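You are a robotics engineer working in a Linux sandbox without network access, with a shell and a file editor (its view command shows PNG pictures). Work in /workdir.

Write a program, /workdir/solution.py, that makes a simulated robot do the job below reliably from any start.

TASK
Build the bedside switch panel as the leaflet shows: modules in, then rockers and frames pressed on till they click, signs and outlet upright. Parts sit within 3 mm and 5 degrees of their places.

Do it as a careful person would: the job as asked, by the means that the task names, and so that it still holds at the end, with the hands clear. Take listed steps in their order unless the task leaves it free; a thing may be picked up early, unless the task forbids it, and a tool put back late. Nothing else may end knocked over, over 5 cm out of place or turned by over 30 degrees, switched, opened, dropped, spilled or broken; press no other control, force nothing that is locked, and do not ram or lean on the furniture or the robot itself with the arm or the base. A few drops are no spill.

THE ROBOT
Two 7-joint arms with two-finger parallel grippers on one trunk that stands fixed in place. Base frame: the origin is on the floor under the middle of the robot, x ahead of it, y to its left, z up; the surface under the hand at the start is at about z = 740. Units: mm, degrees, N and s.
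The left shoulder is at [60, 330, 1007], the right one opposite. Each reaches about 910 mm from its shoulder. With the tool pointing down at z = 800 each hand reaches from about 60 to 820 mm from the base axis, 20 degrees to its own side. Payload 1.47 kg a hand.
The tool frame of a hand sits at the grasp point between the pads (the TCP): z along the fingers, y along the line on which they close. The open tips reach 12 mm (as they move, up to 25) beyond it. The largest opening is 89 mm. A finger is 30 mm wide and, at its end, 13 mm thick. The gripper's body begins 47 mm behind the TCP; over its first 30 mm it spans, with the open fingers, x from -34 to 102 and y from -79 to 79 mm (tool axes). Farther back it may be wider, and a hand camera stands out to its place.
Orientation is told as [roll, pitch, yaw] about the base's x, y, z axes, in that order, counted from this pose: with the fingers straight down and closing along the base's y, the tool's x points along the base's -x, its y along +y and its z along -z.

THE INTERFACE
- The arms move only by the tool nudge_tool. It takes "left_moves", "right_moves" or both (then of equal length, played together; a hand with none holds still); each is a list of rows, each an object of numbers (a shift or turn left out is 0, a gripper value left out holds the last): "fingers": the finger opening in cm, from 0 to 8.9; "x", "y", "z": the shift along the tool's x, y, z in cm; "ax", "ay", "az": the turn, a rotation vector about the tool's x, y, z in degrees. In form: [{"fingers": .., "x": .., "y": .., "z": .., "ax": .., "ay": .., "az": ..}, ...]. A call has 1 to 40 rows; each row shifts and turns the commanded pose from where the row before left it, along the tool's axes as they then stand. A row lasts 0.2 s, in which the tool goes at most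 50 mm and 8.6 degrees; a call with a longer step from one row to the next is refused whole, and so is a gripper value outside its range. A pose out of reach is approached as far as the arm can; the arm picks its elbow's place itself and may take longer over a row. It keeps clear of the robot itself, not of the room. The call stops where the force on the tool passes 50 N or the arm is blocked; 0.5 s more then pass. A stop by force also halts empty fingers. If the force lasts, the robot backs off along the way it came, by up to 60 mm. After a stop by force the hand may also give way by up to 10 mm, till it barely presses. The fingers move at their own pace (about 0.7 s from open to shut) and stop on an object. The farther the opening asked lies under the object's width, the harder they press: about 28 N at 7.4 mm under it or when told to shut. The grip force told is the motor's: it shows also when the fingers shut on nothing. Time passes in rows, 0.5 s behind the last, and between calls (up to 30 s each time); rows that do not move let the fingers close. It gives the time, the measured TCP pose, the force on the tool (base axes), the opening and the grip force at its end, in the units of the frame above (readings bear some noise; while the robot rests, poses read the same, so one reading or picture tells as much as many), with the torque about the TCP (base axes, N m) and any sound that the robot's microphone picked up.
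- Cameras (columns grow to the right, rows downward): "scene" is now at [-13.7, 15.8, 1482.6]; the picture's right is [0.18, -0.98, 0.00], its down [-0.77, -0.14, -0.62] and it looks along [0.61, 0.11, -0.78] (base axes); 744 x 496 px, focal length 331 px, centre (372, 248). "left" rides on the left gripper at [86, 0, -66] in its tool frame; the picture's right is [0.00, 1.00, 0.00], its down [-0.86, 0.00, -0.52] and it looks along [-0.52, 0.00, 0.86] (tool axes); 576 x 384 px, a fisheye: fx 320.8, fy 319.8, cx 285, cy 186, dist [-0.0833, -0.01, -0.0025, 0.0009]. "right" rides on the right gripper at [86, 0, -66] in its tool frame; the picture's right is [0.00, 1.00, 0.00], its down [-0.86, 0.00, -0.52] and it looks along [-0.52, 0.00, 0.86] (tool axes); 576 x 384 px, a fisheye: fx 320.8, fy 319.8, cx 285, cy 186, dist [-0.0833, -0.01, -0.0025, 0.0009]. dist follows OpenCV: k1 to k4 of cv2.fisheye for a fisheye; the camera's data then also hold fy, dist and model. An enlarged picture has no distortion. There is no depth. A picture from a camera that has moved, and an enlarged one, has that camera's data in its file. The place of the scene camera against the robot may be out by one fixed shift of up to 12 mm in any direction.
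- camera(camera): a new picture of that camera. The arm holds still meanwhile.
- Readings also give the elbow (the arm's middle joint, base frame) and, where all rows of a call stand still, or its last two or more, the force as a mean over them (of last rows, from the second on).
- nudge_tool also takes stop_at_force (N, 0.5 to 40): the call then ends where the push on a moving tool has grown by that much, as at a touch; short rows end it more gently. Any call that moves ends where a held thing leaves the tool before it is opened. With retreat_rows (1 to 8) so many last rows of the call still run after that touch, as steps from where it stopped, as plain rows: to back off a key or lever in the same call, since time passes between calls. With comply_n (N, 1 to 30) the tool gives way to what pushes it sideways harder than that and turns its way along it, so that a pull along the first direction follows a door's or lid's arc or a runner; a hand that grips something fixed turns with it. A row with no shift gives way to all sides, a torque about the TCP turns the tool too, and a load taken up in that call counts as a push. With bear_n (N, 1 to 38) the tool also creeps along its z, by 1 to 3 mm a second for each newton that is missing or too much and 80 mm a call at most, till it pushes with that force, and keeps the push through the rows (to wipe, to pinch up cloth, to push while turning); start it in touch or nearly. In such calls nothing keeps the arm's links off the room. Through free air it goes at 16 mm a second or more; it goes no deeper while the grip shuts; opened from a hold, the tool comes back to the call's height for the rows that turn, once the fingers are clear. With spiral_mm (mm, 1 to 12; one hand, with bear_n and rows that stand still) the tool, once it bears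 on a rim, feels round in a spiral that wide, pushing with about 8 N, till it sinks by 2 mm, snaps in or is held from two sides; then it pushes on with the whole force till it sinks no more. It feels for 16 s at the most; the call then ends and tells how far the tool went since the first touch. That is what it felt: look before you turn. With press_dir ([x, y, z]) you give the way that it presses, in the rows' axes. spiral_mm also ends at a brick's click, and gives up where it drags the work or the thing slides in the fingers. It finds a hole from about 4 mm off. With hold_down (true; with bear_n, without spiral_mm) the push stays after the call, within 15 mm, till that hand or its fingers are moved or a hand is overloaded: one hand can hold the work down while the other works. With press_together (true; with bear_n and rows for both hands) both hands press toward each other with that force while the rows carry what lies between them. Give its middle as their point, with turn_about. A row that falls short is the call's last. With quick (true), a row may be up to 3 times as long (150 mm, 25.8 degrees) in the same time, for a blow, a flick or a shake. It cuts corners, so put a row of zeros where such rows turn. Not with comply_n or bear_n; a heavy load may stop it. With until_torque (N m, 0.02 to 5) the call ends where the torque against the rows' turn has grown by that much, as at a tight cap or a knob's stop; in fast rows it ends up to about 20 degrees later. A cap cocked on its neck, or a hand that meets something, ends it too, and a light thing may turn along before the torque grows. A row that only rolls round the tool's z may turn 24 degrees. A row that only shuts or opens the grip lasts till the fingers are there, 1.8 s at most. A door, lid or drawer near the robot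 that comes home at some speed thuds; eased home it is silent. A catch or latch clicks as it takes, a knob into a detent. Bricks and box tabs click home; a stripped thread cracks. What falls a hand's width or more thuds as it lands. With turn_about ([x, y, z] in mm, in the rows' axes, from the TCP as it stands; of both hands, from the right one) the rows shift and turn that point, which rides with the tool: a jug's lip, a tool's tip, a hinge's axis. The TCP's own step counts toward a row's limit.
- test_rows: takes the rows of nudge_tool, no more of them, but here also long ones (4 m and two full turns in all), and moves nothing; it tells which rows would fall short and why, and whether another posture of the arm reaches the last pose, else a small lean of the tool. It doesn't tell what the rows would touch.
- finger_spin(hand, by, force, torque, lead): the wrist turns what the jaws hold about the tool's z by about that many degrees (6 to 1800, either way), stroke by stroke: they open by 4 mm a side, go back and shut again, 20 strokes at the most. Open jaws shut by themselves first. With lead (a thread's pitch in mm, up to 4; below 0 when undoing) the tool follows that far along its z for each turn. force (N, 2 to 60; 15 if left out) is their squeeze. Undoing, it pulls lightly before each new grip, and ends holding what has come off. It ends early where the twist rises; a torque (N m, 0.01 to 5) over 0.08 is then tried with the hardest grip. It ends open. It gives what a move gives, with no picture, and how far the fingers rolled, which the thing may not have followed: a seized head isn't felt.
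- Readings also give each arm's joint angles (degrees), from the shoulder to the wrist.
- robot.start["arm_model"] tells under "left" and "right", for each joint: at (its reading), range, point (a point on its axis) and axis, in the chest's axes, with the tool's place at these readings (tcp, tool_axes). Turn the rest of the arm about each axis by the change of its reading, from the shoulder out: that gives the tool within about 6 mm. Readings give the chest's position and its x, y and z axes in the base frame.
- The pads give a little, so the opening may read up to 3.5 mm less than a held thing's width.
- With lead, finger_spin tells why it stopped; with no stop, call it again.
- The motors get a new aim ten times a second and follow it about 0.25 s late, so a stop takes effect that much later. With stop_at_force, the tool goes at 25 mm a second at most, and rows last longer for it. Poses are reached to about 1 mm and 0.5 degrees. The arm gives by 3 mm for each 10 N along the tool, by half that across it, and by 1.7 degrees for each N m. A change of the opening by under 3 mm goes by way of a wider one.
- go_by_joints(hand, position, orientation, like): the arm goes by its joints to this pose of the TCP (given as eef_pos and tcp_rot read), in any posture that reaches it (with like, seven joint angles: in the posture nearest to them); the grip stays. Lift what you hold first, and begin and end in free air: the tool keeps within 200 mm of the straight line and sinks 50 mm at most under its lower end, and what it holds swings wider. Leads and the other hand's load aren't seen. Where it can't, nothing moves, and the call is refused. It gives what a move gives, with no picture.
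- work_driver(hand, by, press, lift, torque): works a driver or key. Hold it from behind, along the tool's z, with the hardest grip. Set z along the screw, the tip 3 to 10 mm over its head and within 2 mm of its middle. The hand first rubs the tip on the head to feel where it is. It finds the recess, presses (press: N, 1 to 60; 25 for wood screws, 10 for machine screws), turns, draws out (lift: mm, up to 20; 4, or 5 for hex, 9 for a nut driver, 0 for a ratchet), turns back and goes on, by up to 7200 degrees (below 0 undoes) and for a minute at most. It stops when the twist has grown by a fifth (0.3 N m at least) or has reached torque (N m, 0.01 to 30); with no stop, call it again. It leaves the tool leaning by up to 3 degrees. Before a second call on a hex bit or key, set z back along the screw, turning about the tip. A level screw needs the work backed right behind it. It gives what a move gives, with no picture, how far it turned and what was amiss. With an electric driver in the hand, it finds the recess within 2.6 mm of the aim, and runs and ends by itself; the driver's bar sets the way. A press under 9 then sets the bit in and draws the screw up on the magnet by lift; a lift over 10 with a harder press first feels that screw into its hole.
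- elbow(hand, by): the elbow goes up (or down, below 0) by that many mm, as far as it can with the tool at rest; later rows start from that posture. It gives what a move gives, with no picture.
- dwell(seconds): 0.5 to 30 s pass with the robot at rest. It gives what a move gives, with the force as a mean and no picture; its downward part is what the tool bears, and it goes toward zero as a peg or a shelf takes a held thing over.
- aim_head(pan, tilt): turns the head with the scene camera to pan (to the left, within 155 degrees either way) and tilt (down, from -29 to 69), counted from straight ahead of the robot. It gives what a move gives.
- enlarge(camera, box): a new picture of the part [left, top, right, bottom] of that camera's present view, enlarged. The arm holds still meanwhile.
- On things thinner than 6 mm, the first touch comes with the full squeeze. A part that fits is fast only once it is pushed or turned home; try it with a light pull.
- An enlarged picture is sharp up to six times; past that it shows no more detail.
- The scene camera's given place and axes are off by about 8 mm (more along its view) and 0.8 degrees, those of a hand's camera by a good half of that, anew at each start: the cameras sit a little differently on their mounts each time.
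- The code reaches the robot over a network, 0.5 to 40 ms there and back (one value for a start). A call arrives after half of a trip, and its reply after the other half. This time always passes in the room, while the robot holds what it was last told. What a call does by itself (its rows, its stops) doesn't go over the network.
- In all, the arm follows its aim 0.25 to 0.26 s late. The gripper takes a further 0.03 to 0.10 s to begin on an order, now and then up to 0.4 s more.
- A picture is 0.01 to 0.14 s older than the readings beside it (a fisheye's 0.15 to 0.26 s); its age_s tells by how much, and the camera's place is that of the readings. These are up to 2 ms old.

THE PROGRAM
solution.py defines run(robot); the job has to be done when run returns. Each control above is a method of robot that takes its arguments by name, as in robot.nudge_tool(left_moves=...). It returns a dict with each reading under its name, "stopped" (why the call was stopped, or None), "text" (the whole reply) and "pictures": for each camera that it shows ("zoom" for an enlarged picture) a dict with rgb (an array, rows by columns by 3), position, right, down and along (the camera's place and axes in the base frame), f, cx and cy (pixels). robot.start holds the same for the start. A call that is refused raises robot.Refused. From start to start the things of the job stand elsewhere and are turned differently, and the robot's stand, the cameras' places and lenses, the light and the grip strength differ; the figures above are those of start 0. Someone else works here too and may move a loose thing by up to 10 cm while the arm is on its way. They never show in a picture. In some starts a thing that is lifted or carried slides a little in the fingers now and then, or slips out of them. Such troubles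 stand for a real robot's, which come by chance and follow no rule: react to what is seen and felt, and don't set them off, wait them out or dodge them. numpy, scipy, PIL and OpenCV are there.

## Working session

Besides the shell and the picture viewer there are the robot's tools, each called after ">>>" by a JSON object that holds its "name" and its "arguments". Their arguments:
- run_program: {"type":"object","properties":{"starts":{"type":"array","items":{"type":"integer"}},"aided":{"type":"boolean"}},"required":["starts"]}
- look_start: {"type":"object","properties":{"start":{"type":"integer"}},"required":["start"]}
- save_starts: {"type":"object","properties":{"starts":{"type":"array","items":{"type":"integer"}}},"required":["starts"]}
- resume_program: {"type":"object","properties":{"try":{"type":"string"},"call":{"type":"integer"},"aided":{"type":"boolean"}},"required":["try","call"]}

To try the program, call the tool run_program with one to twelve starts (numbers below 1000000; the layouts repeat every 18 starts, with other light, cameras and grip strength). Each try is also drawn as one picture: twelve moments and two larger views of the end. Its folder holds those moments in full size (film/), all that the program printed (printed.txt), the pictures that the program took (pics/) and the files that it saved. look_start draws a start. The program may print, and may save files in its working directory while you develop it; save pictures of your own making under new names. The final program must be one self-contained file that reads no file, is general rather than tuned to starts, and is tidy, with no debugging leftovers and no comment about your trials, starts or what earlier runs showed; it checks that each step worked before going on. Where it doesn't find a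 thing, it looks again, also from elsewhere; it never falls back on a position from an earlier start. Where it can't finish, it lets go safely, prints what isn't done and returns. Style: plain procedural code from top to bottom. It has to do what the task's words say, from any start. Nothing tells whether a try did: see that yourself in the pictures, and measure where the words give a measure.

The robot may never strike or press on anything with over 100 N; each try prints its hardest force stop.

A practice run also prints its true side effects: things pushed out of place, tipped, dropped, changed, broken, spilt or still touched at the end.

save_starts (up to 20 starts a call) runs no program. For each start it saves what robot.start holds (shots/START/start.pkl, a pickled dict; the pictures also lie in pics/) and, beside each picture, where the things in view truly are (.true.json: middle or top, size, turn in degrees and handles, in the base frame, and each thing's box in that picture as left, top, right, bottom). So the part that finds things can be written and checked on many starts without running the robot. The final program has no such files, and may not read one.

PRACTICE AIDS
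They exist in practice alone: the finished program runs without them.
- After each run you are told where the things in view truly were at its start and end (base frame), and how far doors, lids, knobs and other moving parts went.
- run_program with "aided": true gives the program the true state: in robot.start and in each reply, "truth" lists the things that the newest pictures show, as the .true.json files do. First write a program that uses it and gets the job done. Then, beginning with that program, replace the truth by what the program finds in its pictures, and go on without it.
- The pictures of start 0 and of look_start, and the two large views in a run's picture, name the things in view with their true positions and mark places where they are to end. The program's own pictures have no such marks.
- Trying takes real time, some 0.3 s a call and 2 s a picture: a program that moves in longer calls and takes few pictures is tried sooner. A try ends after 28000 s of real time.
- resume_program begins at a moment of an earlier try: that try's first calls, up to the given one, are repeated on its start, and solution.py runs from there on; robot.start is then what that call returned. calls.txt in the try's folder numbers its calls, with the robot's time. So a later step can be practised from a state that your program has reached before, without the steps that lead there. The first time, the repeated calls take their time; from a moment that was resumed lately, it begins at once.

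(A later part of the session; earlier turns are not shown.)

View /workdir/pics/leaflets.png

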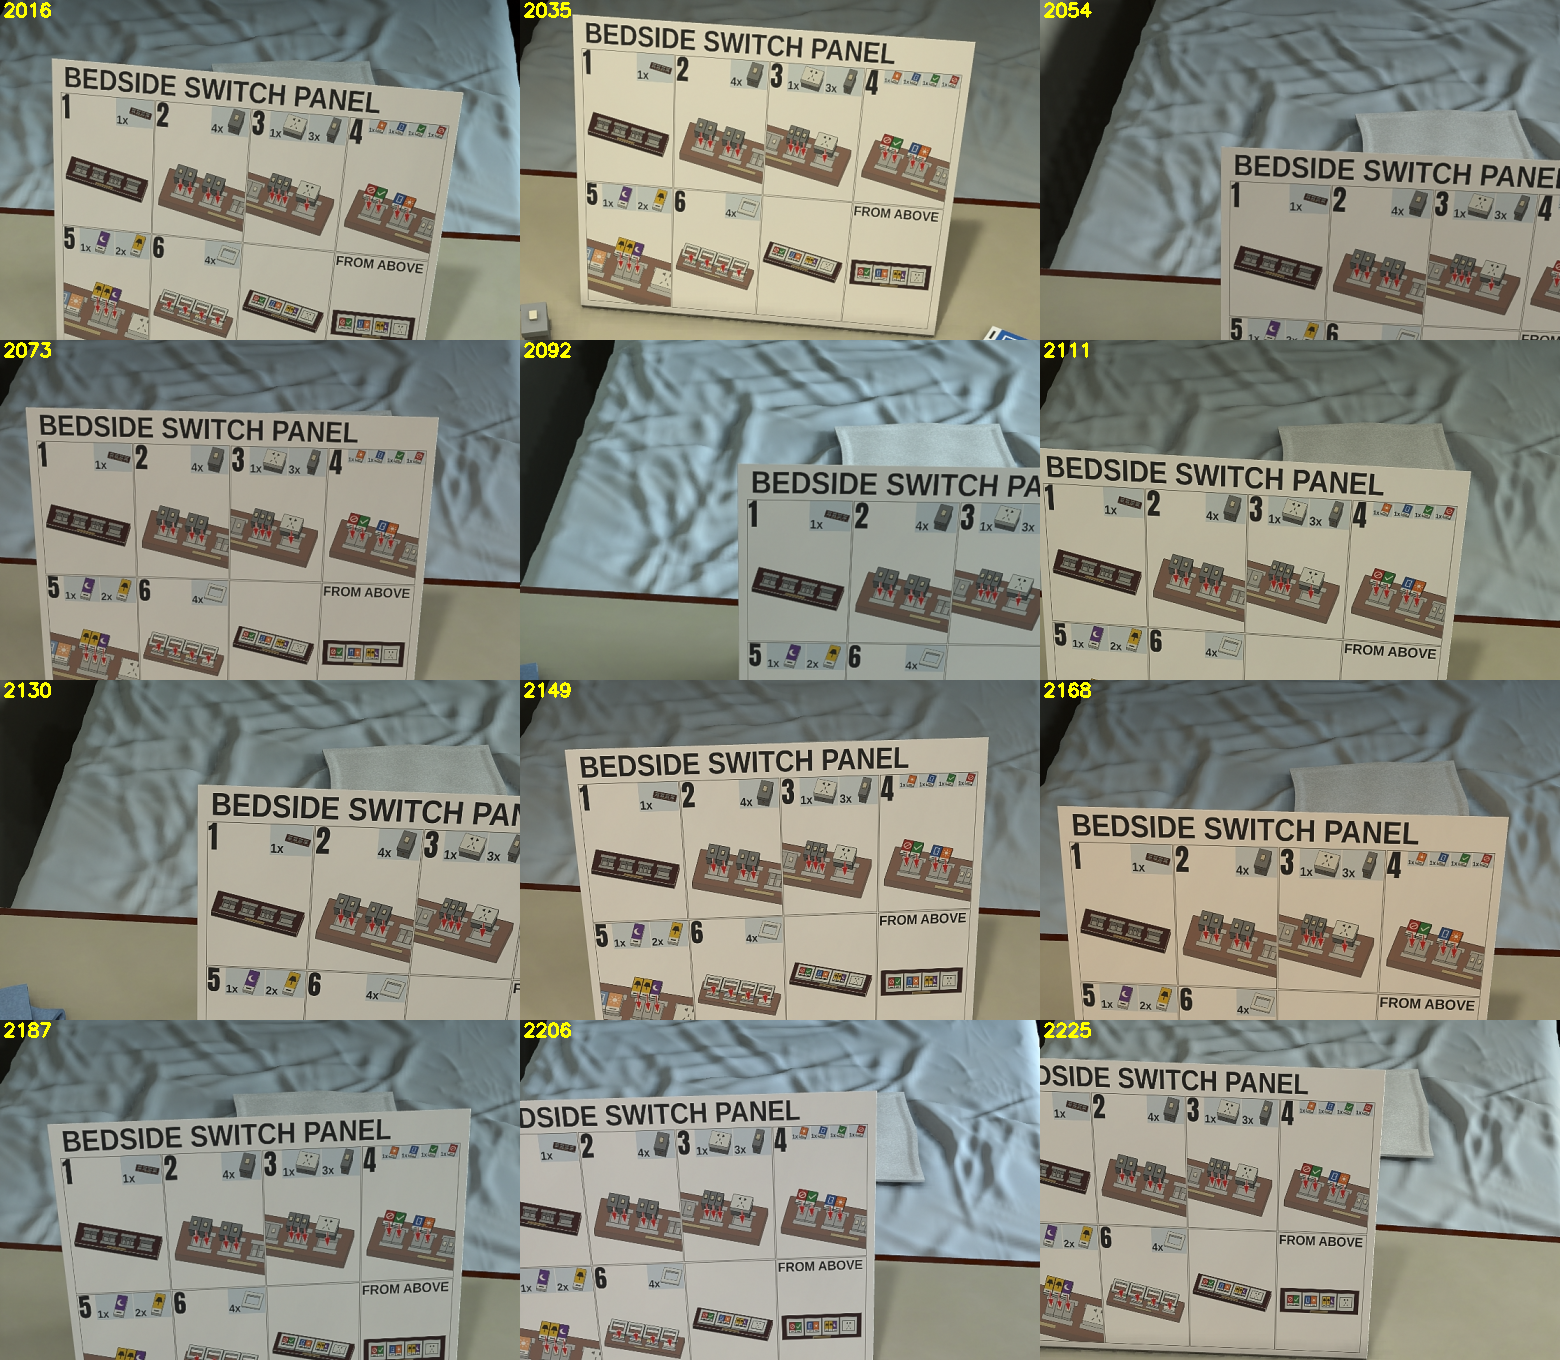

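>>> {"name": "run_program", "arguments": {"starts": [3000,3019,3038,3057,3076,3095,54012,54031,54050,54069,54088,54107]}}

```text
start 3000: the program ran to its end; ended at 958 s after 728 calls; force stops 0; side effects: none; picture: runs/035_start3000/film.png
truly, at the start (base frame, mm): wide switch module middle [634.0, -9.0, 767.0], turned 22.0 degrees; wide switch module middle [657.0, -231.0, 767.0], turned 19.0 degrees; wide switch module middle [759.0, 313.0, 767.0], turned 115.0 degrees; wide switch module middle [700.0, -98.0, 767.0], turned -14.0 degrees; narrow switch module middle [504.0, 230.0, 767.0], turned 130.0 degrees; narrow switch module middle [435.0, 171.0, 757.0], turned -178.0 degrees; narrow switch module middle [628.0, -109.0, 767.0], turned -50.0 degrees; outlet module middle [783.0, -294.0, 765.0], turned -3.0 degrees; wide rocker middle [776.0, -85.0, 752.0], turned -79.0 degrees; wide rocker middle [754.0, 140.0, 754.0], turned 96.0 degrees; wide rocker middle [734.0, -411.0, 751.0], turned -15.0 degrees; wide rocker middle [634.0, 70.0, 754.0], turned -156.0 degrees; narrow rocker middle [768.0, 253.0, 754.0], turned -109.0 degrees; narrow rocker middle [430.0, -214.0, 744.0], turned 179.0 degrees; narrow rocker middle [703.0, 230.0, 754.0], turned 130.0 degrees; cover frame middle [488.0, 340.0, 756.0], turned -67.0 degrees
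truly, at the end (base frame, mm): wide switch module middle [530.0, 109.0, 773.0], turned 90.0 degrees; wide switch module middle [529.0, 20.0, 773.0], turned 90.0 degrees; wide switch module middle [530.0, 139.0, 773.0], turned 90.0 degrees; wide switch module middle [530.0, 50.0, 773.0], turned 89.0 degrees; narrow switch module middle [529.0, -34.0, 773.0], turned 90.0 degrees; narrow switch module middle [529.0, -54.0, 773.0], turned 90.0 degrees; narrow switch module middle [530.0, -74.0, 773.0], turned -90.0 degrees; outlet module middle [530.0, -143.0, 774.0], turned -90.0 degrees; wide rocker middle [530.0, 139.0, 790.0], turned -90.0 degrees; wide rocker middle [530.0, 109.0, 790.0], turned -90.0 degrees; wide rocker middle [530.0, 50.0, 790.0], turned -90.0 degrees; wide rocker middle [529.0, 20.0, 790.0], turned -90.0 degrees; narrow rocker middle [529.0, -34.0, 790.0], turned -90.0 degrees; narrow rocker middle [529.0, -54.0, 790.0], turned -90.0 degrees; narrow rocker middle [530.0, -74.0, 790.0], turned -90.0 degrees; cover frame middle [530.0, 124.0, 784.0], turned -90.0 degrees
Slipped out of the fingers: green rocker
The panel is built.

start 3019: the program ran to its end; ended at 964 s after 758 calls; force stops 0; side effects: none; picture: runs/035_start3019/film.png
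truly, at the start (base frame, mm): wide switch module middle [548.0, 82.0, 767.0], turned -90.0 degrees; wide switch module middle [548.0, -115.0, 767.0], turned -90.0 degrees; wide switch module middle [567.0, 261.0, 767.0], turned 64.0 degrees; wide switch module middle [535.0, -31.0, 767.0], turned 64.0 degrees; narrow switch module middle [712.0, 184.0, 749.0], turned -31.0 degrees; narrow switch module middle [582.0, 199.0, 767.0], turned -121.0 degrees; narrow switch module middle [696.0, 308.0, 757.0], turned 110.0 degrees; outlet module middle [533.0, -244.0, 768.0], turned 103.0 degrees; wide rocker middle [651.0, -54.0, 754.0], turned -89.0 degrees; wide rocker middle [421.0, 418.0, 754.0], turned 139.0 degrees; wide rocker middle [572.0, -356.0, 752.0], turned 150.0 degrees; wide rocker middle [552.0, 127.0, 754.0], turned 91.0 degrees; narrow rocker middle [478.0, 425.0, 754.0], turned 163.0 degrees; narrow rocker middle [590.0, 33.0, 754.0], turned 85.0 degrees; narrow rocker middle [674.0, 20.0, 753.0], turned 94.0 degrees; cover frame middle [456.0, 312.0, 756.0], turned -16.0 degrees
truly, at the end (base frame, mm): wide switch module middle [430.0, 159.0, 773.0], turned -90.0 degrees; wide switch module middle [430.0, 69.0, 773.0], turned -90.0 degrees; wide switch module middle [430.0, 189.0, 773.0], turned 90.0 degrees; wide switch module middle [430.0, 100.0, 773.0], turned 90.0 degrees; narrow switch module middle [431.0, -25.0, 773.0], turned 90.0 degrees; narrow switch module middle [431.0, -4.0, 773.0], turned 90.0 degrees; narrow switch module middle [431.0, 15.0, 773.0], turned 90.0 degrees; outlet module middle [431.0, -93.0, 774.0], turned -90.0 degrees; wide rocker middle [430.0, 189.0, 790.0], turned -90.0 degrees; wide rocker middle [430.0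, 159.0, 790.0], turned -90.0 degrees; wide rocker middle [430.0, 100.0, 790.0], turned -90.0 degrees; wide rocker middle [430.0, 69.0, 790.0], turned -90.0 degrees; narrow rocker middle [431.0, 15.0, 790.0], turned -90.0 degrees; narrow rocker middle [431.0, -4.0, 790.0], turned -90.0 degrees; narrow rocker middle [431.0, -25.0, 790.0], turned -89.0 degrees; cover frame middle [430.0, 84.0, 784.0], turned -90.0 degrees
The panel is built.

start 3038: the program ran to its end; ended at 1133 s after 875 calls; force stops 0; side effects: none; picture: runs/035_start3038/film.png
truly, at the start (base frame, mm): wide switch module middle [507.0, 259.0, 767.0], turned -120.0 degrees; wide switch module middle [613.0, -152.0, 755.0], turned -4.0 degrees; wide switch module middle [602.0, 321.0, 757.0], turned 38.0 degrees; wide switch module middle [448.0, -48.0, 767.0], turned -90.0 degrees; narrow switch module middle [408.0, 332.0, 767.0], turned -147.0 degrees; narrow switch module middle [517.0, 92.0, 767.0], turned 160.0 degrees; narrow switch module middle [423.0, 49.0, 767.0], turned 165.0 degrees; outlet module middle [444.0, -152.0, 768.0], turned 160.0 degrees; wide rocker middle [528.0, -168.0, 754.0], turned 16.0 degrees; wide rocker middle [560.0, 194.0, 754.0], turned -64.0 degrees; wide rocker middle [432.0, -339.0, 754.0], turned 42.0 degrees; wide rocker middle [239.0, 175.0, 744.0], turned -174.0 degrees; narrow rocker middle [368.0, 435.0, 752.0], turned 69.0 degrees; narrow rocker middle [420.0, -240.0, 754.0], turned -176.0 degrees; narrow rocker middle [591.0, 59.0, 744.0], turned -179.0 degrees; cover frame middle [325.0, 325.0, 756.0], turned -90.0 degrees
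truly, at the end (base frame, mm): wide switch module middle [330.0, 158.0, 773.0], turned -90.0 degrees; wide switch module middle [330.0, 69.0, 773.0], turned -90.0 degrees; wide switch module middle [330.0, 188.0, 773.0], turned 90.0 degrees; wide switch module middle [330.0, 99.0, 773.0], turned -90.0 degrees; narrow switch module middle [330.0, 15.0, 773.0], turned 90.0 degrees; narrow switch module middle [330.0, -5.0, 773.0], turned 90.0 degrees; narrow switch module middle [330.0, -25.0, 773.0], turned 90.0 degrees; outlet module middle [330.0, -94.0, 774.0], turned -90.0 degrees; wide rocker middle [330.0, 188.0, 790.0], turned -90.0 degrees; wide rocker middle [330.0, 158.0, 790.0], turned -90.0 degrees; wide rocker middle [330.0, 99.0, 790.0], turned -90.0 degrees; wide rocker middle [330.0, 69.0, 790.0], turned -90.0 degrees; narrow rocker middle [330.0, 15.0, 790.0], turned -90.0 degrees; narrow rocker middle [330.0, -5.0, 790.0], turned -90.0 degrees; narrow rocker middle [330.0, -25.0, 790.0], turned -91.0 degrees; cover frame middle [330.0, 84.0, 784.0], turned 90.0 degrees
Slipped out of the fingers: narrow module
The panel is built.

start 3057: the program ran to its end; ended at 1035 s after 803 calls; force stops 0; side effects: none; picture: runs/035_start3057/film.png
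truly, at the start (base frame, mm): wide switch module middle [692.0, 358.0, 757.0], turned -11.0 degrees; wide switch module middle [634.0, -76.0, 767.0], turned 44.0 degrees; wide switch module middle [486.0, 508.0, 767.0], turned -179.0 degrees; wide switch module middle [715.0, 67.0, 755.0], turned 3.0 degrees; narrow switch module middle [688.0, 464.0, 762.0], turned 67.0 degrees; narrow switch module middle [628.0, 68.0, 767.0], turned -13.0 degrees; narrow switch module middle [559.0, 259.0, 767.0], turned -47.0 degrees; outlet module middle [548.0, -93.0, 768.0], turned -90.0 degrees; wide rocker middle [545.0, 325.0, 754.0], turned -96.0 degrees; wide rocker middle [695.0, 257.0, 744.0], turned -176.0 degrees; wide rocker middle [665.0, -143.0, 754.0], turned -55.0 degrees; wide rocker middle [631.0, 166.0, 754.0], turned 72.0 degrees; narrow rocker middle [618.0, 388.0, 754.0], turned 104.0 degrees; narrow rocker middle [575.0, 81.0, 754.0], turned 94.0 degrees; narrow rocker middle [647.0, 268.0, 754.0], turned -169.0 degrees; cover frame middle [378.0, 426.0, 756.0], turned 176.0 degrees
truly, at the end (base frame, mm): wide switch module middle [430.0, 259.0, 773.0], turned 90.0 degrees; wide switch module middle [431.0, 169.0, 773.0], turned 90.0 degrees; wide switch module middle [430.0, 289.0, 773.0], turned 90.0 degrees; wide switch module middle [431.0, 200.0, 773.0], turned -90.0 degrees; narrow switch module middle [431.0, 116.0, 773.0], turned 91.0 degrees; narrow switch module middle [431.0, 76.0, 773.0], turned -90.0 degrees; narrow switch module middle [431.0, 96.0, 773.0], turned -90.0 degrees; outlet module middle [431.0, 7.0, 774.0], turned -90.0 degrees; wide rocker middle [430.0, 289.0, 790.0], turned -90.0 degrees; wide rocker middle [430.0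, 259.0, 790.0], turned -90.0 degrees; wide rocker middle [431.0, 200.0, 790.0], turned -90.0 degrees; wide rocker middle [431.0, 169.0, 790.0], turned -90.0 degrees; narrow rocker middle [431.0, 116.0, 790.0], turned -90.0 degrees; narrow rocker middle [431.0, 96.0, 790.0], turned -90.0 degrees; narrow rocker middle [431.0, 76.0, 790.0], turned -90.0 degrees; cover frame middle [430.0, 185.0, 784.0], turned 90.0 degrees
The panel is built.

start 3076: the program ran to its end; ended at 837 s after 661 calls; force stops 0; side effects: none; picture: runs/035_start3076/film.png
truly, at the start (base frame, mm): wide switch module middle [639.0, 18.0, 757.0], turned -13.0 degrees; wide switch module middle [463.0, -306.0, 767.0], turned -143.0 degrees; wide switch module middle [383.0, 374.0, 767.0], turned -2.0 degrees; wide switch module middle [498.0, -98.0, 767.0], turned -90.0 degrees; narrow switch module middle [580.0, 141.0, 767.0], turned -84.0 degrees; narrow switch module middle [488.0, -20.0, 767.0], turned -31.0 degrees; narrow switch module middle [295.0, -114.0, 757.0], turned 178.0 degrees; outlet module middle [358.0, -387.0, 768.0], turned -106.0 degrees; wide rocker middle [484.0, -230.0, 754.0], turned 76.0 degrees; wide rocker middle [661.0, 266.0, 744.0], turned -115.0 degrees; wide rocker middle [571.0, -242.0, 754.0], turned 6.0 degrees; wide rocker middle [578.0, 60.0, 754.0], turned -90.0 degrees; narrow rocker middle [568.0, -53.0, 754.0], turned 64.0 degrees; narrow rocker middle [484.0, -379.0, 754.0], turned -123.0 degrees; narrow rocker middle [506.0, 104.0, 754.0], turned 167.0 degrees; cover frame middle [345.0, 267.0, 756.0], turned -168.0 degrees
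truly, at the end (base frame, mm): wide switch module middle [380.0, 109.0, 773.0], turned -90.0 degrees; wide switch module middle [380.0, 19.0, 773.0], turned -90.0 degrees; wide switch module middle [380.0, 139.0, 773.0], turned -90.0 degrees; wide switch module middle [380.0, 49.0, 773.0], turned -90.0 degrees; narrow switch module middle [380.0, -35.0, 773.0], turned -90.0 degrees; narrow switch module middle [380.0, -55.0, 773.0], turned -90.0 degrees; narrow switch module middle [380.0, -75.0, 773.0], turned -90.0 degrees; outlet module middle [380.0, -143.0, 774.0], turned -90.0 degrees; wide rocker middle [380.0, 139.0, 790.0], turned -90.0 degrees; wide rocker middle [380.0, 109.0, 790.0], turned -90.0 degrees; wide rocker middle [380.0, 49.0, 790.0], turned -90.0 degrees; wide rocker middle [380.0, 19.0, 790.0], turned -90.0 degrees; narrow rocker middle [380.0, -35.0, 790.0], turned -90.0 degrees; narrow rocker middle [380.0, -55.0, 790.0], turned -90.0 degrees; narrow rocker middle [380.0, -75.0, 790.0], turned -89.0 degrees; cover frame middle [380.0, 34.0, 784.0], turned 90.0 degrees
The panel is built.

start 3095: the program ran to its end; ended at 1030 s after 804 calls; force stops 0; side effects: none; picture: runs/035_start3095/film.png
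truly, at the start (base frame, mm): wide switch module middle [688.0, 61.0, 762.0], turned 65.0 degrees; wide switch module middle [467.0, -248.0, 767.0], turned -32.0 degrees; wide switch module middle [531.0, 329.0, 767.0], turned -96.0 degrees; wide switch module middle [578.0, 78.0, 767.0], turned 5.0 degrees; narrow switch module middle [691.0, 346.0, 757.0], turned -169.0 degrees; narrow switch module middle [661.0, 160.0, 767.0], turned 152.0 degrees; narrow switch module middle [655.0, 508.0, 767.0], turned 131.0 degrees; outlet module middle [548.0, -93.0, 768.0], turned -90.0 degrees; wide rocker middle [651.0, -114.0, 754.0], turned 90.0 degrees; wide rocker middle [610.0, 290.0, 754.0], turned -70.0 degrees; wide rocker middle [628.0, -70.0, 754.0], turned -90.0 degrees; wide rocker middle [532.0, 252.0, 754.0], turned 118.0 degrees; narrow rocker middle [576.0, 167.0, 754.0], turned -53.0 degrees; narrow rocker middle [680.0, -204.0, 749.0], turned 0.0 degrees; narrow rocker middle [661.0, 10.0, 754.0], turned -80.0 degrees; cover frame middle [431.0, 489.0, 756.0], turned 91.0 degrees
truly, at the end (base frame, mm): wide switch module middle [430.0, 199.0, 773.0], turned 90.0 degrees; wide switch module middle [430.0, 169.0, 773.0], turned -90.0 degrees; wide switch module middle [429.0, 288.0, 773.0], turned -89.0 degrees; wide switch module middle [429.0, 259.0, 773.0], turned 90.0 degrees; narrow switch module middle [430.0, 95.0, 773.0], turned 90.0 degrees; narrow switch module middle [430.0, 75.0, 773.0], turned 90.0 degrees; narrow switch module middle [430.0, 115.0, 773.0], turned 90.0 degrees; outlet module middle [430.0, 7.0, 774.0], turned -90.0 degrees; wide rocker middle [429.0, 288.0, 790.0], turned -90.0 degrees; wide rocker middle [429.0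, 259.0, 790.0], turned -90.0 degrees; wide rocker middle [430.0, 199.0, 790.0], turned -90.0 degrees; wide rocker middle [430.0, 169.0, 790.0], turned -90.0 degrees; narrow rocker middle [430.0, 115.0, 790.0], turned -90.0 degrees; narrow rocker middle [430.0, 95.0, 790.0], turned -90.0 degrees; narrow rocker middle [430.0, 75.0, 790.0], turned -90.0 degrees; cover frame middle [430.0, 184.0, 784.0], turned 90.0 degrees
Slipped out of the fingers: wide module
Slipped out of the fingers: narrow module
The panel is built.

start 54012: the program ran to its end; ended at 1015 s after 804 calls; force stops 0; side effects: none; picture: runs/035_start54012/film.png
truly, at the start (base frame, mm): wide switch module middle [634.0, -9.0, 767.0], turned 22.0 degrees; wide switch module middle [657.0, -231.0, 767.0], turned 19.0 degrees; wide switch module middle [759.0, 313.0, 767.0], turned 115.0 degrees; wide switch module middle [700.0, -98.0, 767.0], turned -14.0 degrees; narrow switch module middle [504.0, 230.0, 767.0], turned 130.0 degrees; narrow switch module middle [435.0, 171.0, 757.0], turned -178.0 degrees; narrow switch module middle [628.0, -109.0, 767.0], turned -50.0 degrees; outlet module middle [783.0, -294.0, 765.0], turned -3.0 degrees; wide rocker middle [776.0, -85.0, 752.0], turned -79.0 degrees; wide rocker middle [754.0, 140.0, 754.0], turned 96.0 degrees; wide rocker middle [734.0, -411.0, 751.0], turned -15.0 degrees; wide rocker middle [634.0, 70.0, 754.0], turned -156.0 degrees; narrow rocker middle [768.0, 253.0, 754.0], turned -109.0 degrees; narrow rocker middle [430.0, -214.0, 744.0], turned 179.0 degrees; narrow rocker middle [703.0, 230.0, 754.0], turned 130.0 degrees; cover frame middle [488.0, 340.0, 756.0], turned -67.0 degrees
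truly, at the end (base frame, mm): wide switch module middle [530.0, 108.0, 773.0], turned 90.0 degrees; wide switch module middle [531.0, 19.0, 773.0], turned 90.0 degrees; wide switch module middle [530.0, 139.0, 773.0], turned 90.0 degrees; wide switch module middle [531.0, 49.0, 773.0], turned 90.0 degrees; narrow switch module middle [531.0, -35.0, 773.0], turned 90.0 degrees; narrow switch module middle [531.0, -55.0, 773.0], turned 89.0 degrees; narrow switch module middle [531.0, -75.0, 773.0], turned -90.0 degrees; outlet module middle [531.0, -143.0, 774.0], turned -90.0 degrees; wide rocker middle [530.0, 139.0, 790.0], turned -90.0 degrees; wide rocker middle [530.0, 108.0, 790.0], turned -90.0 degrees; wide rocker middle [531.0, 49.0, 790.0], turned -90.0 degrees; wide rocker middle [531.0, 19.0, 790.0], turned -90.0 degrees; narrow rocker middle [531.0, -35.0, 790.0], turned -90.0 degrees; narrow rocker middle [531.0, -55.0, 790.0], turned -90.0 degrees; narrow rocker middle [531.0, -75.0, 790.0], turned -90.0 degrees; cover frame middle [530.0, 123.0, 784.0], turned -90.0 degrees
Slipped out of the fingers: narrow module
The panel is built.

start 54031: the program ran to its end; ended at 905 s after 705 calls; force stops 0; side effects: none; picture: runs/035_start54031/film.png
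truly, at the start (base frame, mm): wide switch module middle [548.0, 82.0, 767.0], turned -90.0 degrees; wide switch module middle [548.0, -115.0, 767.0], turned -90.0 degrees; wide switch module middle [567.0, 261.0, 767.0], turned 64.0 degrees; wide switch module middle [535.0, -31.0, 767.0], turned 64.0 degrees; narrow switch module middle [712.0, 184.0, 749.0], turned -31.0 degrees; narrow switch module middle [582.0, 199.0, 767.0], turned -121.0 degrees; narrow switch module middle [696.0, 308.0, 757.0], turned 110.0 degrees; outlet module middle [533.0, -244.0, 768.0], turned 103.0 degrees; wide rocker middle [651.0, -54.0, 754.0], turned -89.0 degrees; wide rocker middle [421.0, 418.0, 754.0], turned 139.0 degrees; wide rocker middle [572.0, -356.0, 752.0], turned 150.0 degrees; wide rocker middle [552.0, 127.0, 754.0], turned 91.0 degrees; narrow rocker middle [478.0, 425.0, 754.0], turned 163.0 degrees; narrow rocker middle [590.0, 33.0, 754.0], turned 85.0 degrees; narrow rocker middle [674.0, 20.0, 753.0], turned 94.0 degrees; cover frame middle [456.0, 312.0, 756.0], turned -16.0 degrees
truly, at the end (base frame, mm): wide switch module middle [432.0, 158.0, 773.0], turned -90.0 degrees; wide switch module middle [431.0, 69.0, 773.0], turned -90.0 degrees; wide switch module middle [432.0, 188.0, 773.0], turned 89.0 degrees; wide switch module middle [431.0, 99.0, 773.0], turned 90.0 degrees; narrow switch module middle [431.0, -25.0, 773.0], turned 90.0 degrees; narrow switch module middle [431.0, -5.0, 773.0], turned 89.0 degrees; narrow switch module middle [431.0, 16.0, 773.0], turned 90.0 degrees; outlet module middle [431.0, -93.0, 774.0], turned -90.0 degrees; wide rocker middle [432.0, 188.0, 790.0], turned -90.0 degrees; wide rocker middle [432.0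, 158.0, 790.0], turned -91.0 degrees; wide rocker middle [431.0, 99.0, 790.0], turned -90.0 degrees; wide rocker middle [431.0, 69.0, 790.0], turned -90.0 degrees; narrow rocker middle [431.0, 16.0, 790.0], turned -89.0 degrees; narrow rocker middle [431.0, -5.0, 790.0], turned -90.0 degrees; narrow rocker middle [431.0, -25.0, 790.0], turned -90.0 degrees; cover frame middle [431.0, 84.0, 784.0], turned -90.0 degrees
The panel is built.

start 54050: the program ran to its end; ended at 1292 s after 936 calls; force stops 18, the hardest at 82 N; side effects: none; picture: runs/035_start54050/film.png
truly, at the start (base frame, mm): wide switch module middle [507.0, 259.0, 767.0], turned -120.0 degrees; wide switch module middle [613.0, -152.0, 755.0], turned -4.0 degrees; wide switch module middle [602.0, 321.0, 757.0], turned 38.0 degrees; wide switch module middle [448.0, -48.0, 767.0], turned -90.0 degrees; narrow switch module middle [408.0, 332.0, 767.0], turned -147.0 degrees; narrow switch module middle [517.0, 92.0, 767.0], turned 160.0 degrees; narrow switch module middle [423.0, 49.0, 767.0], turned 165.0 degrees; outlet module middle [444.0, -152.0, 768.0], turned 160.0 degrees; wide rocker middle [528.0, -168.0, 754.0], turned 16.0 degrees; wide rocker middle [560.0, 194.0, 754.0], turned -64.0 degrees; wide rocker middle [432.0, -339.0, 754.0], turned 42.0 degrees; wide rocker middle [239.0, 175.0, 744.0], turned -174.0 degrees; narrow rocker middle [368.0, 435.0, 752.0], turned 69.0 degrees; narrow rocker middle [420.0, -240.0, 754.0], turned -176.0 degrees; narrow rocker middle [591.0, 59.0, 744.0], turned -179.0 degrees; cover frame middle [325.0, 325.0, 756.0], turned -90.0 degrees
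truly, at the end (base frame, mm): wide switch module middle [330.0, 159.0, 773.0], turned -90.0 degrees; wide switch module middle [330.0, 70.0, 773.0], turned -90.0 degrees; wide switch module middle [330.0, 189.0, 773.0], turned 89.0 degrees; wide switch module middle [330.0, 100.0, 773.0], turned -91.0 degrees; narrow switch module middle [330.0, 15.0, 773.0], turned 90.0 degrees; narrow switch module middle [330.0, -5.0, 773.0], turned 90.0 degrees; narrow switch module middle [330.0, -25.0, 773.0], turned 91.0 degrees; outlet module middle [330.0, -94.0, 774.0], turned -90.0 degrees; wide rocker middle [330.0, 189.0, 790.0], turned -90.0 degrees; wide rocker middle [330.0, 159.0, 790.0], turned -90.0 degrees; wide rocker middle [330.0, 100.0, 790.0], turned -90.0 degrees; wide rocker middle [330.0, 70.0, 790.0], turned -90.0 degrees; narrow rocker middle [330.0, 15.0, 790.0], turned -90.0 degrees; narrow rocker middle [330.0, -5.0, 790.0], turned -91.0 degrees; narrow rocker middle [330.0, -25.0, 790.0], turned -90.0 degrees; cover frame middle [330.0, 85.0, 784.0], turned -90.0 degrees
The panel is built.

start 54069: the program ran to its end; ended at 890 s after 693 calls; force stops 0; side effects: none; picture: runs/035_start54069/film.png
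truly, at the start (base frame, mm): wide switch module middle [692.0, 358.0, 757.0], turned -11.0 degrees; wide switch module middle [634.0, -76.0, 767.0], turned 44.0 degrees; wide switch module middle [486.0, 508.0, 767.0], turned -179.0 degrees; wide switch module middle [715.0, 67.0, 755.0], turned 3.0 degrees; narrow switch module middle [688.0, 464.0, 762.0], turned 66.0 degrees; narrow switch module middle [628.0, 68.0, 767.0], turned -13.0 degrees; narrow switch module middle [559.0, 259.0, 767.0], turned -47.0 degrees; outlet module middle [548.0, -93.0, 768.0], turned -90.0 degrees; wide rocker middle [545.0, 325.0, 754.0], turned -96.0 degrees; wide rocker middle [695.0, 256.0, 744.0], turned -176.0 degrees; wide rocker middle [665.0, -143.0, 754.0], turned -55.0 degrees; wide rocker middle [631.0, 166.0, 754.0], turned 72.0 degrees; narrow rocker middle [618.0, 388.0, 754.0], turned 104.0 degrees; narrow rocker middle [575.0, 81.0, 754.0], turned 94.0 degrees; narrow rocker middle [647.0, 268.0, 754.0], turned -169.0 degrees; cover frame middle [378.0, 426.0, 756.0], turned 176.0 degrees
truly, at the end (base frame, mm): wide switch module middle [430.0, 259.0, 773.0], turned -89.0 degrees; wide switch module middle [430.0, 169.0, 773.0], turned 90.0 degrees; wide switch module middle [430.0, 289.0, 773.0], turned 90.0 degrees; wide switch module middle [430.0, 199.0, 773.0], turned -90.0 degrees; narrow switch module middle [429.0, 116.0, 773.0], turned 90.0 degrees; narrow switch module middle [429.0, 76.0, 773.0], turned -90.0 degrees; narrow switch module middle [429.0, 96.0, 773.0], turned -90.0 degrees; outlet module middle [430.0, 6.0, 774.0], turned -90.0 degrees; wide rocker middle [430.0, 289.0, 790.0], turned -90.0 degrees; wide rocker middle [430.0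, 259.0, 790.0], turned -90.0 degrees; wide rocker middle [430.0, 199.0, 790.0], turned -90.0 degrees; wide rocker middle [430.0, 169.0, 790.0], turned -90.0 degrees; narrow rocker middle [429.0, 116.0, 790.0], turned -90.0 degrees; narrow rocker middle [429.0, 96.0, 790.0], turned -90.0 degrees; narrow rocker middle [429.0, 76.0, 790.0], turned -90.0 degrees; cover frame middle [430.0, 185.0, 784.0], turned 90.0 degrees
The panel is built.

start 54088: the program ran to its end; ended at 782 s after 670 calls; force stops 0; side effects: none; picture: runs/035_start54088/film.png
truly, at the start (base frame, mm): wide switch module middle [639.0, 18.0, 757.0], turned -13.0 degrees; wide switch module middle [463.0, -306.0, 767.0], turned -143.0 degrees; wide switch module middle [383.0, 374.0, 767.0], turned -2.0 degrees; wide switch module middle [498.0, -98.0, 767.0], turned -90.0 degrees; narrow switch module middle [580.0, 141.0, 767.0], turned -84.0 degrees; narrow switch module middle [488.0, -20.0, 767.0], turned -31.0 degrees; narrow switch module middle [295.0, -114.0, 757.0], turned 178.0 degrees; outlet module middle [358.0, -387.0, 768.0], turned -106.0 degrees; wide rocker middle [484.0, -230.0, 754.0], turned 76.0 degrees; wide rocker middle [661.0, 266.0, 744.0], turned -115.0 degrees; wide rocker middle [571.0, -242.0, 754.0], turned 6.0 degrees; wide rocker middle [578.0, 60.0, 754.0], turned -90.0 degrees; narrow rocker middle [568.0, -53.0, 754.0], turned 64.0 degrees; narrow rocker middle [484.0, -379.0, 754.0], turned -123.0 degrees; narrow rocker middle [506.0, 104.0, 754.0], turned 167.0 degrees; cover frame middle [345.0, 267.0, 756.0], turned -168.0 degrees
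truly, at the end (base frame, mm): wide switch module middle [381.0, 109.0, 773.0], turned -90.0 degrees; wide switch module middle [381.0, 20.0, 773.0], turned -90.0 degrees; wide switch module middle [381.0, 140.0, 773.0], turned -90.0 degrees; wide switch module middle [381.0, 50.0, 773.0], turned -90.0 degrees; narrow switch module middle [381.0, -34.0, 773.0], turned -90.0 degrees; narrow switch module middle [381.0, -54.0, 773.0], turned -90.0 degrees; narrow switch module middle [381.0, -74.0, 773.0], turned -90.0 degrees; outlet module middle [380.0, -142.0, 774.0], turned -90.0 degrees; wide rocker middle [381.0, 140.0, 790.0], turned -90.0 degrees; wide rocker middle [381.0, 109.0, 790.0], turned -90.0 degrees; wide rocker middle [381.0, 50.0, 790.0], turned -90.0 degrees; wide rocker middle [381.0, 20.0, 790.0], turned -90.0 degrees; narrow rocker middle [381.0, -34.0, 790.0], turned -90.0 degrees; narrow rocker middle [381.0, -54.0, 790.0], turned -90.0 degrees; narrow rocker middle [381.0, -74.0, 790.0], turned -90.0 degrees; cover frame middle [381.0, 35.0, 784.0], turned 90.0 degrees
The panel is built.

start 54107: the program ran to its end; ended at 934 s after 746 calls; force stops 0; side effects: none; picture: runs/035_start54107/film.png
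truly, at the start (base frame, mm): wide switch module middle [688.0, 61.0, 762.0], turned 65.0 degrees; wide switch module middle [467.0, -248.0, 767.0], turned -32.0 degrees; wide switch module middle [531.0, 329.0, 767.0], turned -96.0 degrees; wide switch module middle [578.0, 78.0, 767.0], turned 5.0 degrees; narrow switch module middle [691.0, 346.0, 757.0], turned -169.0 degrees; narrow switch module middle [661.0, 160.0, 767.0], turned 152.0 degrees; narrow switch module middle [655.0, 508.0, 767.0], turned 131.0 degrees; outlet module middle [548.0, -93.0, 768.0], turned -90.0 degrees; wide rocker middle [651.0, -114.0, 754.0], turned 90.0 degrees; wide rocker middle [610.0, 290.0, 754.0], turned -70.0 degrees; wide rocker middle [628.0, -70.0, 754.0], turned -90.0 degrees; wide rocker middle [532.0, 252.0, 754.0], turned 118.0 degrees; narrow rocker middle [576.0, 167.0, 754.0], turned -53.0 degrees; narrow rocker middle [680.0, -204.0, 749.0], turned 0.0 degrees; narrow rocker middle [661.0, 10.0, 754.0], turned -80.0 degrees; cover frame middle [431.0, 489.0, 756.0], turned 91.0 degrees
truly, at the end (base frame, mm): wide switch module middle [430.0, 200.0, 773.0], turned 90.0 degrees; wide switch module middle [430.0, 169.0, 773.0], turned 90.0 degrees; wide switch module middle [430.0, 288.0, 773.0], turned -91.0 degrees; wide switch module middle [430.0, 258.0, 773.0], turned 90.0 degrees; narrow switch module middle [430.0, 95.0, 773.0], turned 89.0 degrees; narrow switch module middle [430.0, 75.0, 773.0], turned 90.0 degrees; narrow switch module middle [430.0, 115.0, 773.0], turned 90.0 degrees; outlet module middle [430.0, 7.0, 774.0], turned -90.0 degrees; wide rocker middle [430.0, 288.0, 790.0], turned -90.0 degrees; wide rocker middle [430.0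, 258.0, 790.0], turned -90.0 degrees; wide rocker middle [430.0, 200.0, 790.0], turned -90.0 degrees; wide rocker middle [430.0, 169.0, 790.0], turned -90.0 degrees; narrow rocker middle [430.0, 115.0, 790.0], turned -90.0 degrees; narrow rocker middle [430.0, 95.0, 790.0], turned -89.0 degrees; narrow rocker middle [430.0, 75.0, 790.0], turned -89.0 degrees; cover frame middle [430.0, 184.0, 784.0], turned 90.0 degrees
The panel is built.
```

```bash
cd /workdir; awk '{print}' runs/035_start54050/calls.txt | grep -v -E "^[0-9]+ [0-9.]+ s [a-z_]+$" | head -40; ls runs/035_start54050/film; cat dev/wrap.py; cat dev/solution_wrap.py
```

```text
00_0s.png
01_44s.png
02_89s.png
03_141s.png
04_224s.png
05_311s.png
06_478s.png
07_623s.png
08_779s.png
09_963s.png
10_1070s.png
11_1292s.png
"""dev wrapper: logs what sol does"""
import sys,pickle,time,traceback,importlib.util,shutil,os
import numpy as np, cv2
cv2.setNumThreads(1)
np.set_printoptions(suppress=True,precision=1,linewidth=200)
def instrument(sol):
    S=sol; Z=S.Z; st=S.Record(held=None,job=None,n=0,calls=0,view=None,t0=time.time(),notes=[],cpu=time.process_time())
    log=open('log.txt','w',buffering=1); os.makedirs('v',exist_ok=True)
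    def say(*a): print(f"{st.job.readings['time_s'] if st.job else 0:6.1f} c{st.calls}",*a,file=log)
    def note(*a): say('NOTE',*a); st.notes.append(' '.join(map(str,a)))
    def show(at): return 'None' if at is None else f"{at[:3,3].round(1)} y{S.bearing(at[:3,0]):.0f} u{(at[:3,2]*100).round().astype(int)}"
    def rel(at): return f"{at[:3,3].round(1)} r{S.turn_vector(at).round(1)}"
    def wrap(name,after=None,before=None):
        f=getattr(S,name)
        def g(*a,**k):
            b=before(*a,**k) if before else None
            t=time.process_time(); r=f(*a,**k); st.dt=time.process_time()-t; st.b=b
            if after: after(r,*a,**k)
            return r
        setattr(S,name,g)
    def a_call(r,job,control,**k):
        st.job=job; st.calls+=1
        if job.readings['time_s']>3000 or len(st.notes)>200 or time.time()-st.t0>2600: raise SystemExit
        ex=[l for l in r['text'].split('\n') if not l.startswith(('left_','right_','chest','time_s','head pan')) and 'joints allow' not in l and l.strip()] if control not in('enlarge','camera') else []
        ex=[e.replace('the force on the tool changed by as much as was asked','TOUCH').split('; the commanded')[0] for e in ex]
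        if ex:
            h=job.hand or 'left'; say('   ',control,ex,'F',job.readings[h+'_contact_force'],'op',job.readings[h+'_opening'])
            if any('limit' in e or 'reach' in e or 'blocked' in e or 'left the' in e or 'thud' in e or 'pop' in e for e in ex): note(ex[-1][:90])
    wrap('call',a_call)
    def snapshot(job): return {k:v for k,v in vars(job).items() if k not in('robot','readings')}
    def keep(view,job,**kw):
        st.n+=1; st.view=st.n
        im=np.nan_to_num(np.exp(view.image)-20).round().clip(0,255).astype(np.uint8)
        pickle.dump(dict(vars(view),image=cv2.imencode('.png',im)[1],job=snapshot(job),truth=job.readings.get('truth'),**kw),open(f'v/{st.n}.pkl','wb'))
    wrap('hand_view',lambda v,job,hand,spot,*a: keep(v,job,hand=hand,spot=spot,tool=S.tool(job,hand),by=sys._getframe(2).f_code.co_name))
    wrap('head_view',lambda v,job: (keep(v,job,by='head'),say('head view',st.n)))
    def a_locate(r,job,kinds,view,spot,reach,guesses=(),fallen=False):
        r=r[0]
        say('  locate v',st.view,kinds[0],len(kinds),'reach',reach,'->',getattr(r,'kind',''),show(getattr(r,'at',None)),f'q{r.quality:.2f} a{r.agreement:.2f} {st.dt:.1f}s')
        pickle.dump((st.view,kinds,spot,reach,list(guesses),fallen,view.screens,view.white,r),open('v/locate.pkl','ab'))
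    wrap('locate',a_locate)
    def a_stock(r,job,view,fallen):
        say('stock',len(job.loose),'missing',S.missing_kinds(job),f'{st.dt:.0f}s')
        if fallen or S.missing_kinds(job): note('stock v',st.view,'missing',S.missing_kinds(job))
    wrap('take_stock',a_stock)
    def a_plan(p,job,part,seat,*a):
        if p is None: note('no plan',part.kind,show(part.at),f'{st.dt:.1f}s'); return
        b=lambda at:f"roll{S.posture(p.hand,at)[1]:.0f} tilt{np.degrees(np.arcsin(at[2,0])):.0f}"
        say(' plan',part.kind,p.hand,f'w{p.width:.0f}/{p.opening:.0f}','slim'*bool(p.slim),b(p.grip),'->',b(p.end),'SEAT' if p.rest is None else show(p.rest),f'{st.dt:.1f}s')
    wrap('choose_plan',a_plan)
    wrap('examine',lambda r,job,part,*a: say(' examine',r,part.kind,show(part.at),'moved',(part.at-st.b[1])[:3,3].round(1)) or (not r and note('gone',part.kind,'v',st.view)) or (part.kind!=st.b[0] and note('kind',st.b[0],'is',part.kind)),lambda job,part,*a:(part.kind,part.at))
    wrap('inspect',lambda r,job,view,part: S.beyond_doubt(r[0]) or note('doubt',part.kind,'v',st.view))
    wrap('triangulate',lambda r,job,part,views,leads: note('stereo',len(views),'v',st.view,show(r.at),f'q{r.quality:.2f} a{r.agreement:.2f} {st.dt:.1f}s'))
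    wrap('go_by_joints',lambda r,job,hand,target,*a: r is None and note('refused',hand,show(target)))
    wrap('travel',lambda r,job,hand,target,*a: r or note('travel failed',hand,show(target)))
    wrap('take',lambda r,job,part,plan: say(' take',r is not None,'off',(S.tool(job,plan.hand)-plan.grip)[:3,3].round(1),'op',S.opening_of(job,plan.hand)) or (r is None and note('take failed',part.kind)))
    wrap('put_down',lambda r,job,part,seat,plan: say(' put down',part.kind,show(part.at)))
    wrap('lower',lambda r,job,hand,target,*a: say('   lower left',round(r,1),'xy',(S.tool(job,hand)-target)[:2,3].round(1)))
    def a_held(r,view,thing,guess):
        pickle.dump((st.view,[k for k,s in S.SHAPES.items() if s is thing][0],guess,view.screens,r),open('v/held.pkl','ab'))
        st.held=r; say('  held v',st.view,'None' if r is None else rel(S.inverse(guess)@r),f'q{getattr(view,"note",0):.2f}','in tool',None if r is None else (S.inverse(S.tool(st.job,st.job.hand))@r)[:3,3].round(1))
        if r is None or not S.alike(r,guess,5,8): note('held v',st.view,'None' if r is None else rel(S.inverse(guess)@r))
    wrap('sight_held',a_held)
    def a_seat(r,job,view,seat):
        say('  seat','None' if r is None else rel(S.inverse(st.b)@r),f'a{getattr(job,"note",0):.2f}','' if r is None or st.held is None else 'MISS '+rel(S.inverse(r)@st.held)); st.held=None
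        if r is None: note('seat not seen v',st.view)
    wrap('sight_seat',a_seat,lambda job,view,seat: job.panel@seat.at)
    wrap('line_up',lambda r,job,hand,part,*a: r is None and note('line_up refused',part.kind))
    wrap('bear',lambda r,job,hand,force,**k: note('spiral' if k else f'bear{force}'))
    wrap('press_home',lambda r,job,hand,part,seat,plan,place: say('  press',r,rel(S.inverse(place)@S.tool(job,hand)@plan.held)) or (not r and note('press failed',part.kind)))
    wrap('sits_well',lambda r,job,seat: say('  sits',r,rel(job.miss),f'a{job.note:.2f}') or (not r and note('not sitting',seat.kind,'v',st.view)))
    wrap('press_on',lambda r,job,seat: note('press_on',seat.kind,job.snaps-st.b),lambda job,seat: job.snaps)
    wrap('found_seated',lambda r,job,seat: note('found seated',r))
    wrap('mark_dropped',None,lambda job,part,plan: note('DROP',part.kind,show(S.tool(job,plan.hand))))
    wrap('make_room',None,lambda job,part: note('make room',part.kind))
    wrap('fill',lambda r,job,seat: say('== END',seat.kind,S.is_done(job,seat),f'real {time.time()-st.t0:.0f} cpu {time.process_time()-st.cpu:.0f}'),lambda job,seat: say('== FILL',seat.kind,seat.at[0,3].round(1)))
    wrap('get_bearings',lambda r,job: say('bearings',r,show(job.panel),'mat',rel(S.inverse(job.panel)@job.mat) if r else '',{h:rel(job.mount[h]) for h in job.mount},{h:(job.bias[h]@job.panel-job.panel)[:3,3].round(1) for h in job.bias}))
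    P,P2=map(float,open('/workdir/dev/drop.txt').read().split()); rng=np.random.default_rng(); own=S.travel
    def dropping(job,hand,target,load=S.NOTHING):
        if len(load) and sys._getframe(1).f_code.co_name=='put_in' and rng.random()<P:
            w=S.opening_of(job,hand); first,*way=S.route(job,hand,job.aim[hand],target,S.CARRY_HEIGHT+max(S.overhang(job.aim[hand],load),S.overhang(target,load)))
            S.glide(job,hand,first,step=25)
            ps=S.between(hand,first,way[-1],20); d=S.length((way[-1]-first)[:3,3])/20
            k=int(np.clip(20-rng.uniform(15,110)/d,2,19)); S.swing(job,hand,ps[k])
            if S.holding(job,hand,w):
                S.glide(job,hand,ps[min(20,k+max(1,int(45/d)))],step=rng.uniform(8,30),opening=w+6); S.set_fingers(job,hand,max(w-9,2)); note('INJECT')
            return False
        return own(job,hand,target,load)
    S.travel=dropping
    own2=S.line_up
    def slipping(job,hand,part,seat,plan):
        if rng.random()>=P2: return own2(job,hand,part,seat,plan)
        low=rng.random()<.6
        if low and own2(job,hand,part,seat,plan) is None: return None
        if not low: S.glide(job,hand,S.shifted(job.aim[hand],Z*-rng.uniform(0,25)))
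        S.set_fingers(job,hand,plan.width+4); S.rise(job,hand,12); S.set_fingers(job,hand,plan.width-7.5); note('INJECT','low' if low else 'high',part.kind)
    S.line_up=slipping
    return st,say
def run(robot):
    shutil.copy('/workdir/dev/sol.py','sol_used.py')
    spec=importlib.util.spec_from_file_location('sol','sol_used.py'); sol=importlib.util.module_from_spec(spec); spec.loader.exec_module(sol)
    st,say=instrument(sol)
    try: sol.run(robot)
    except SystemExit: say('ABORT'); print('ABORT')
    except Exception: say(traceback.format_exc()); print('CRASH',traceback.format_exc()[-500:])
    open('notes.txt','w').write('; '.join(st.notes)+'\n')
    print(f'real {time.time()-st.t0:.0f} cpu {time.process_time()-st.cpu:.0f};','; '.join(st.notes)[:60])
import sys
sys.path.insert(0,'/workdir/dev')
from wrap import run
```

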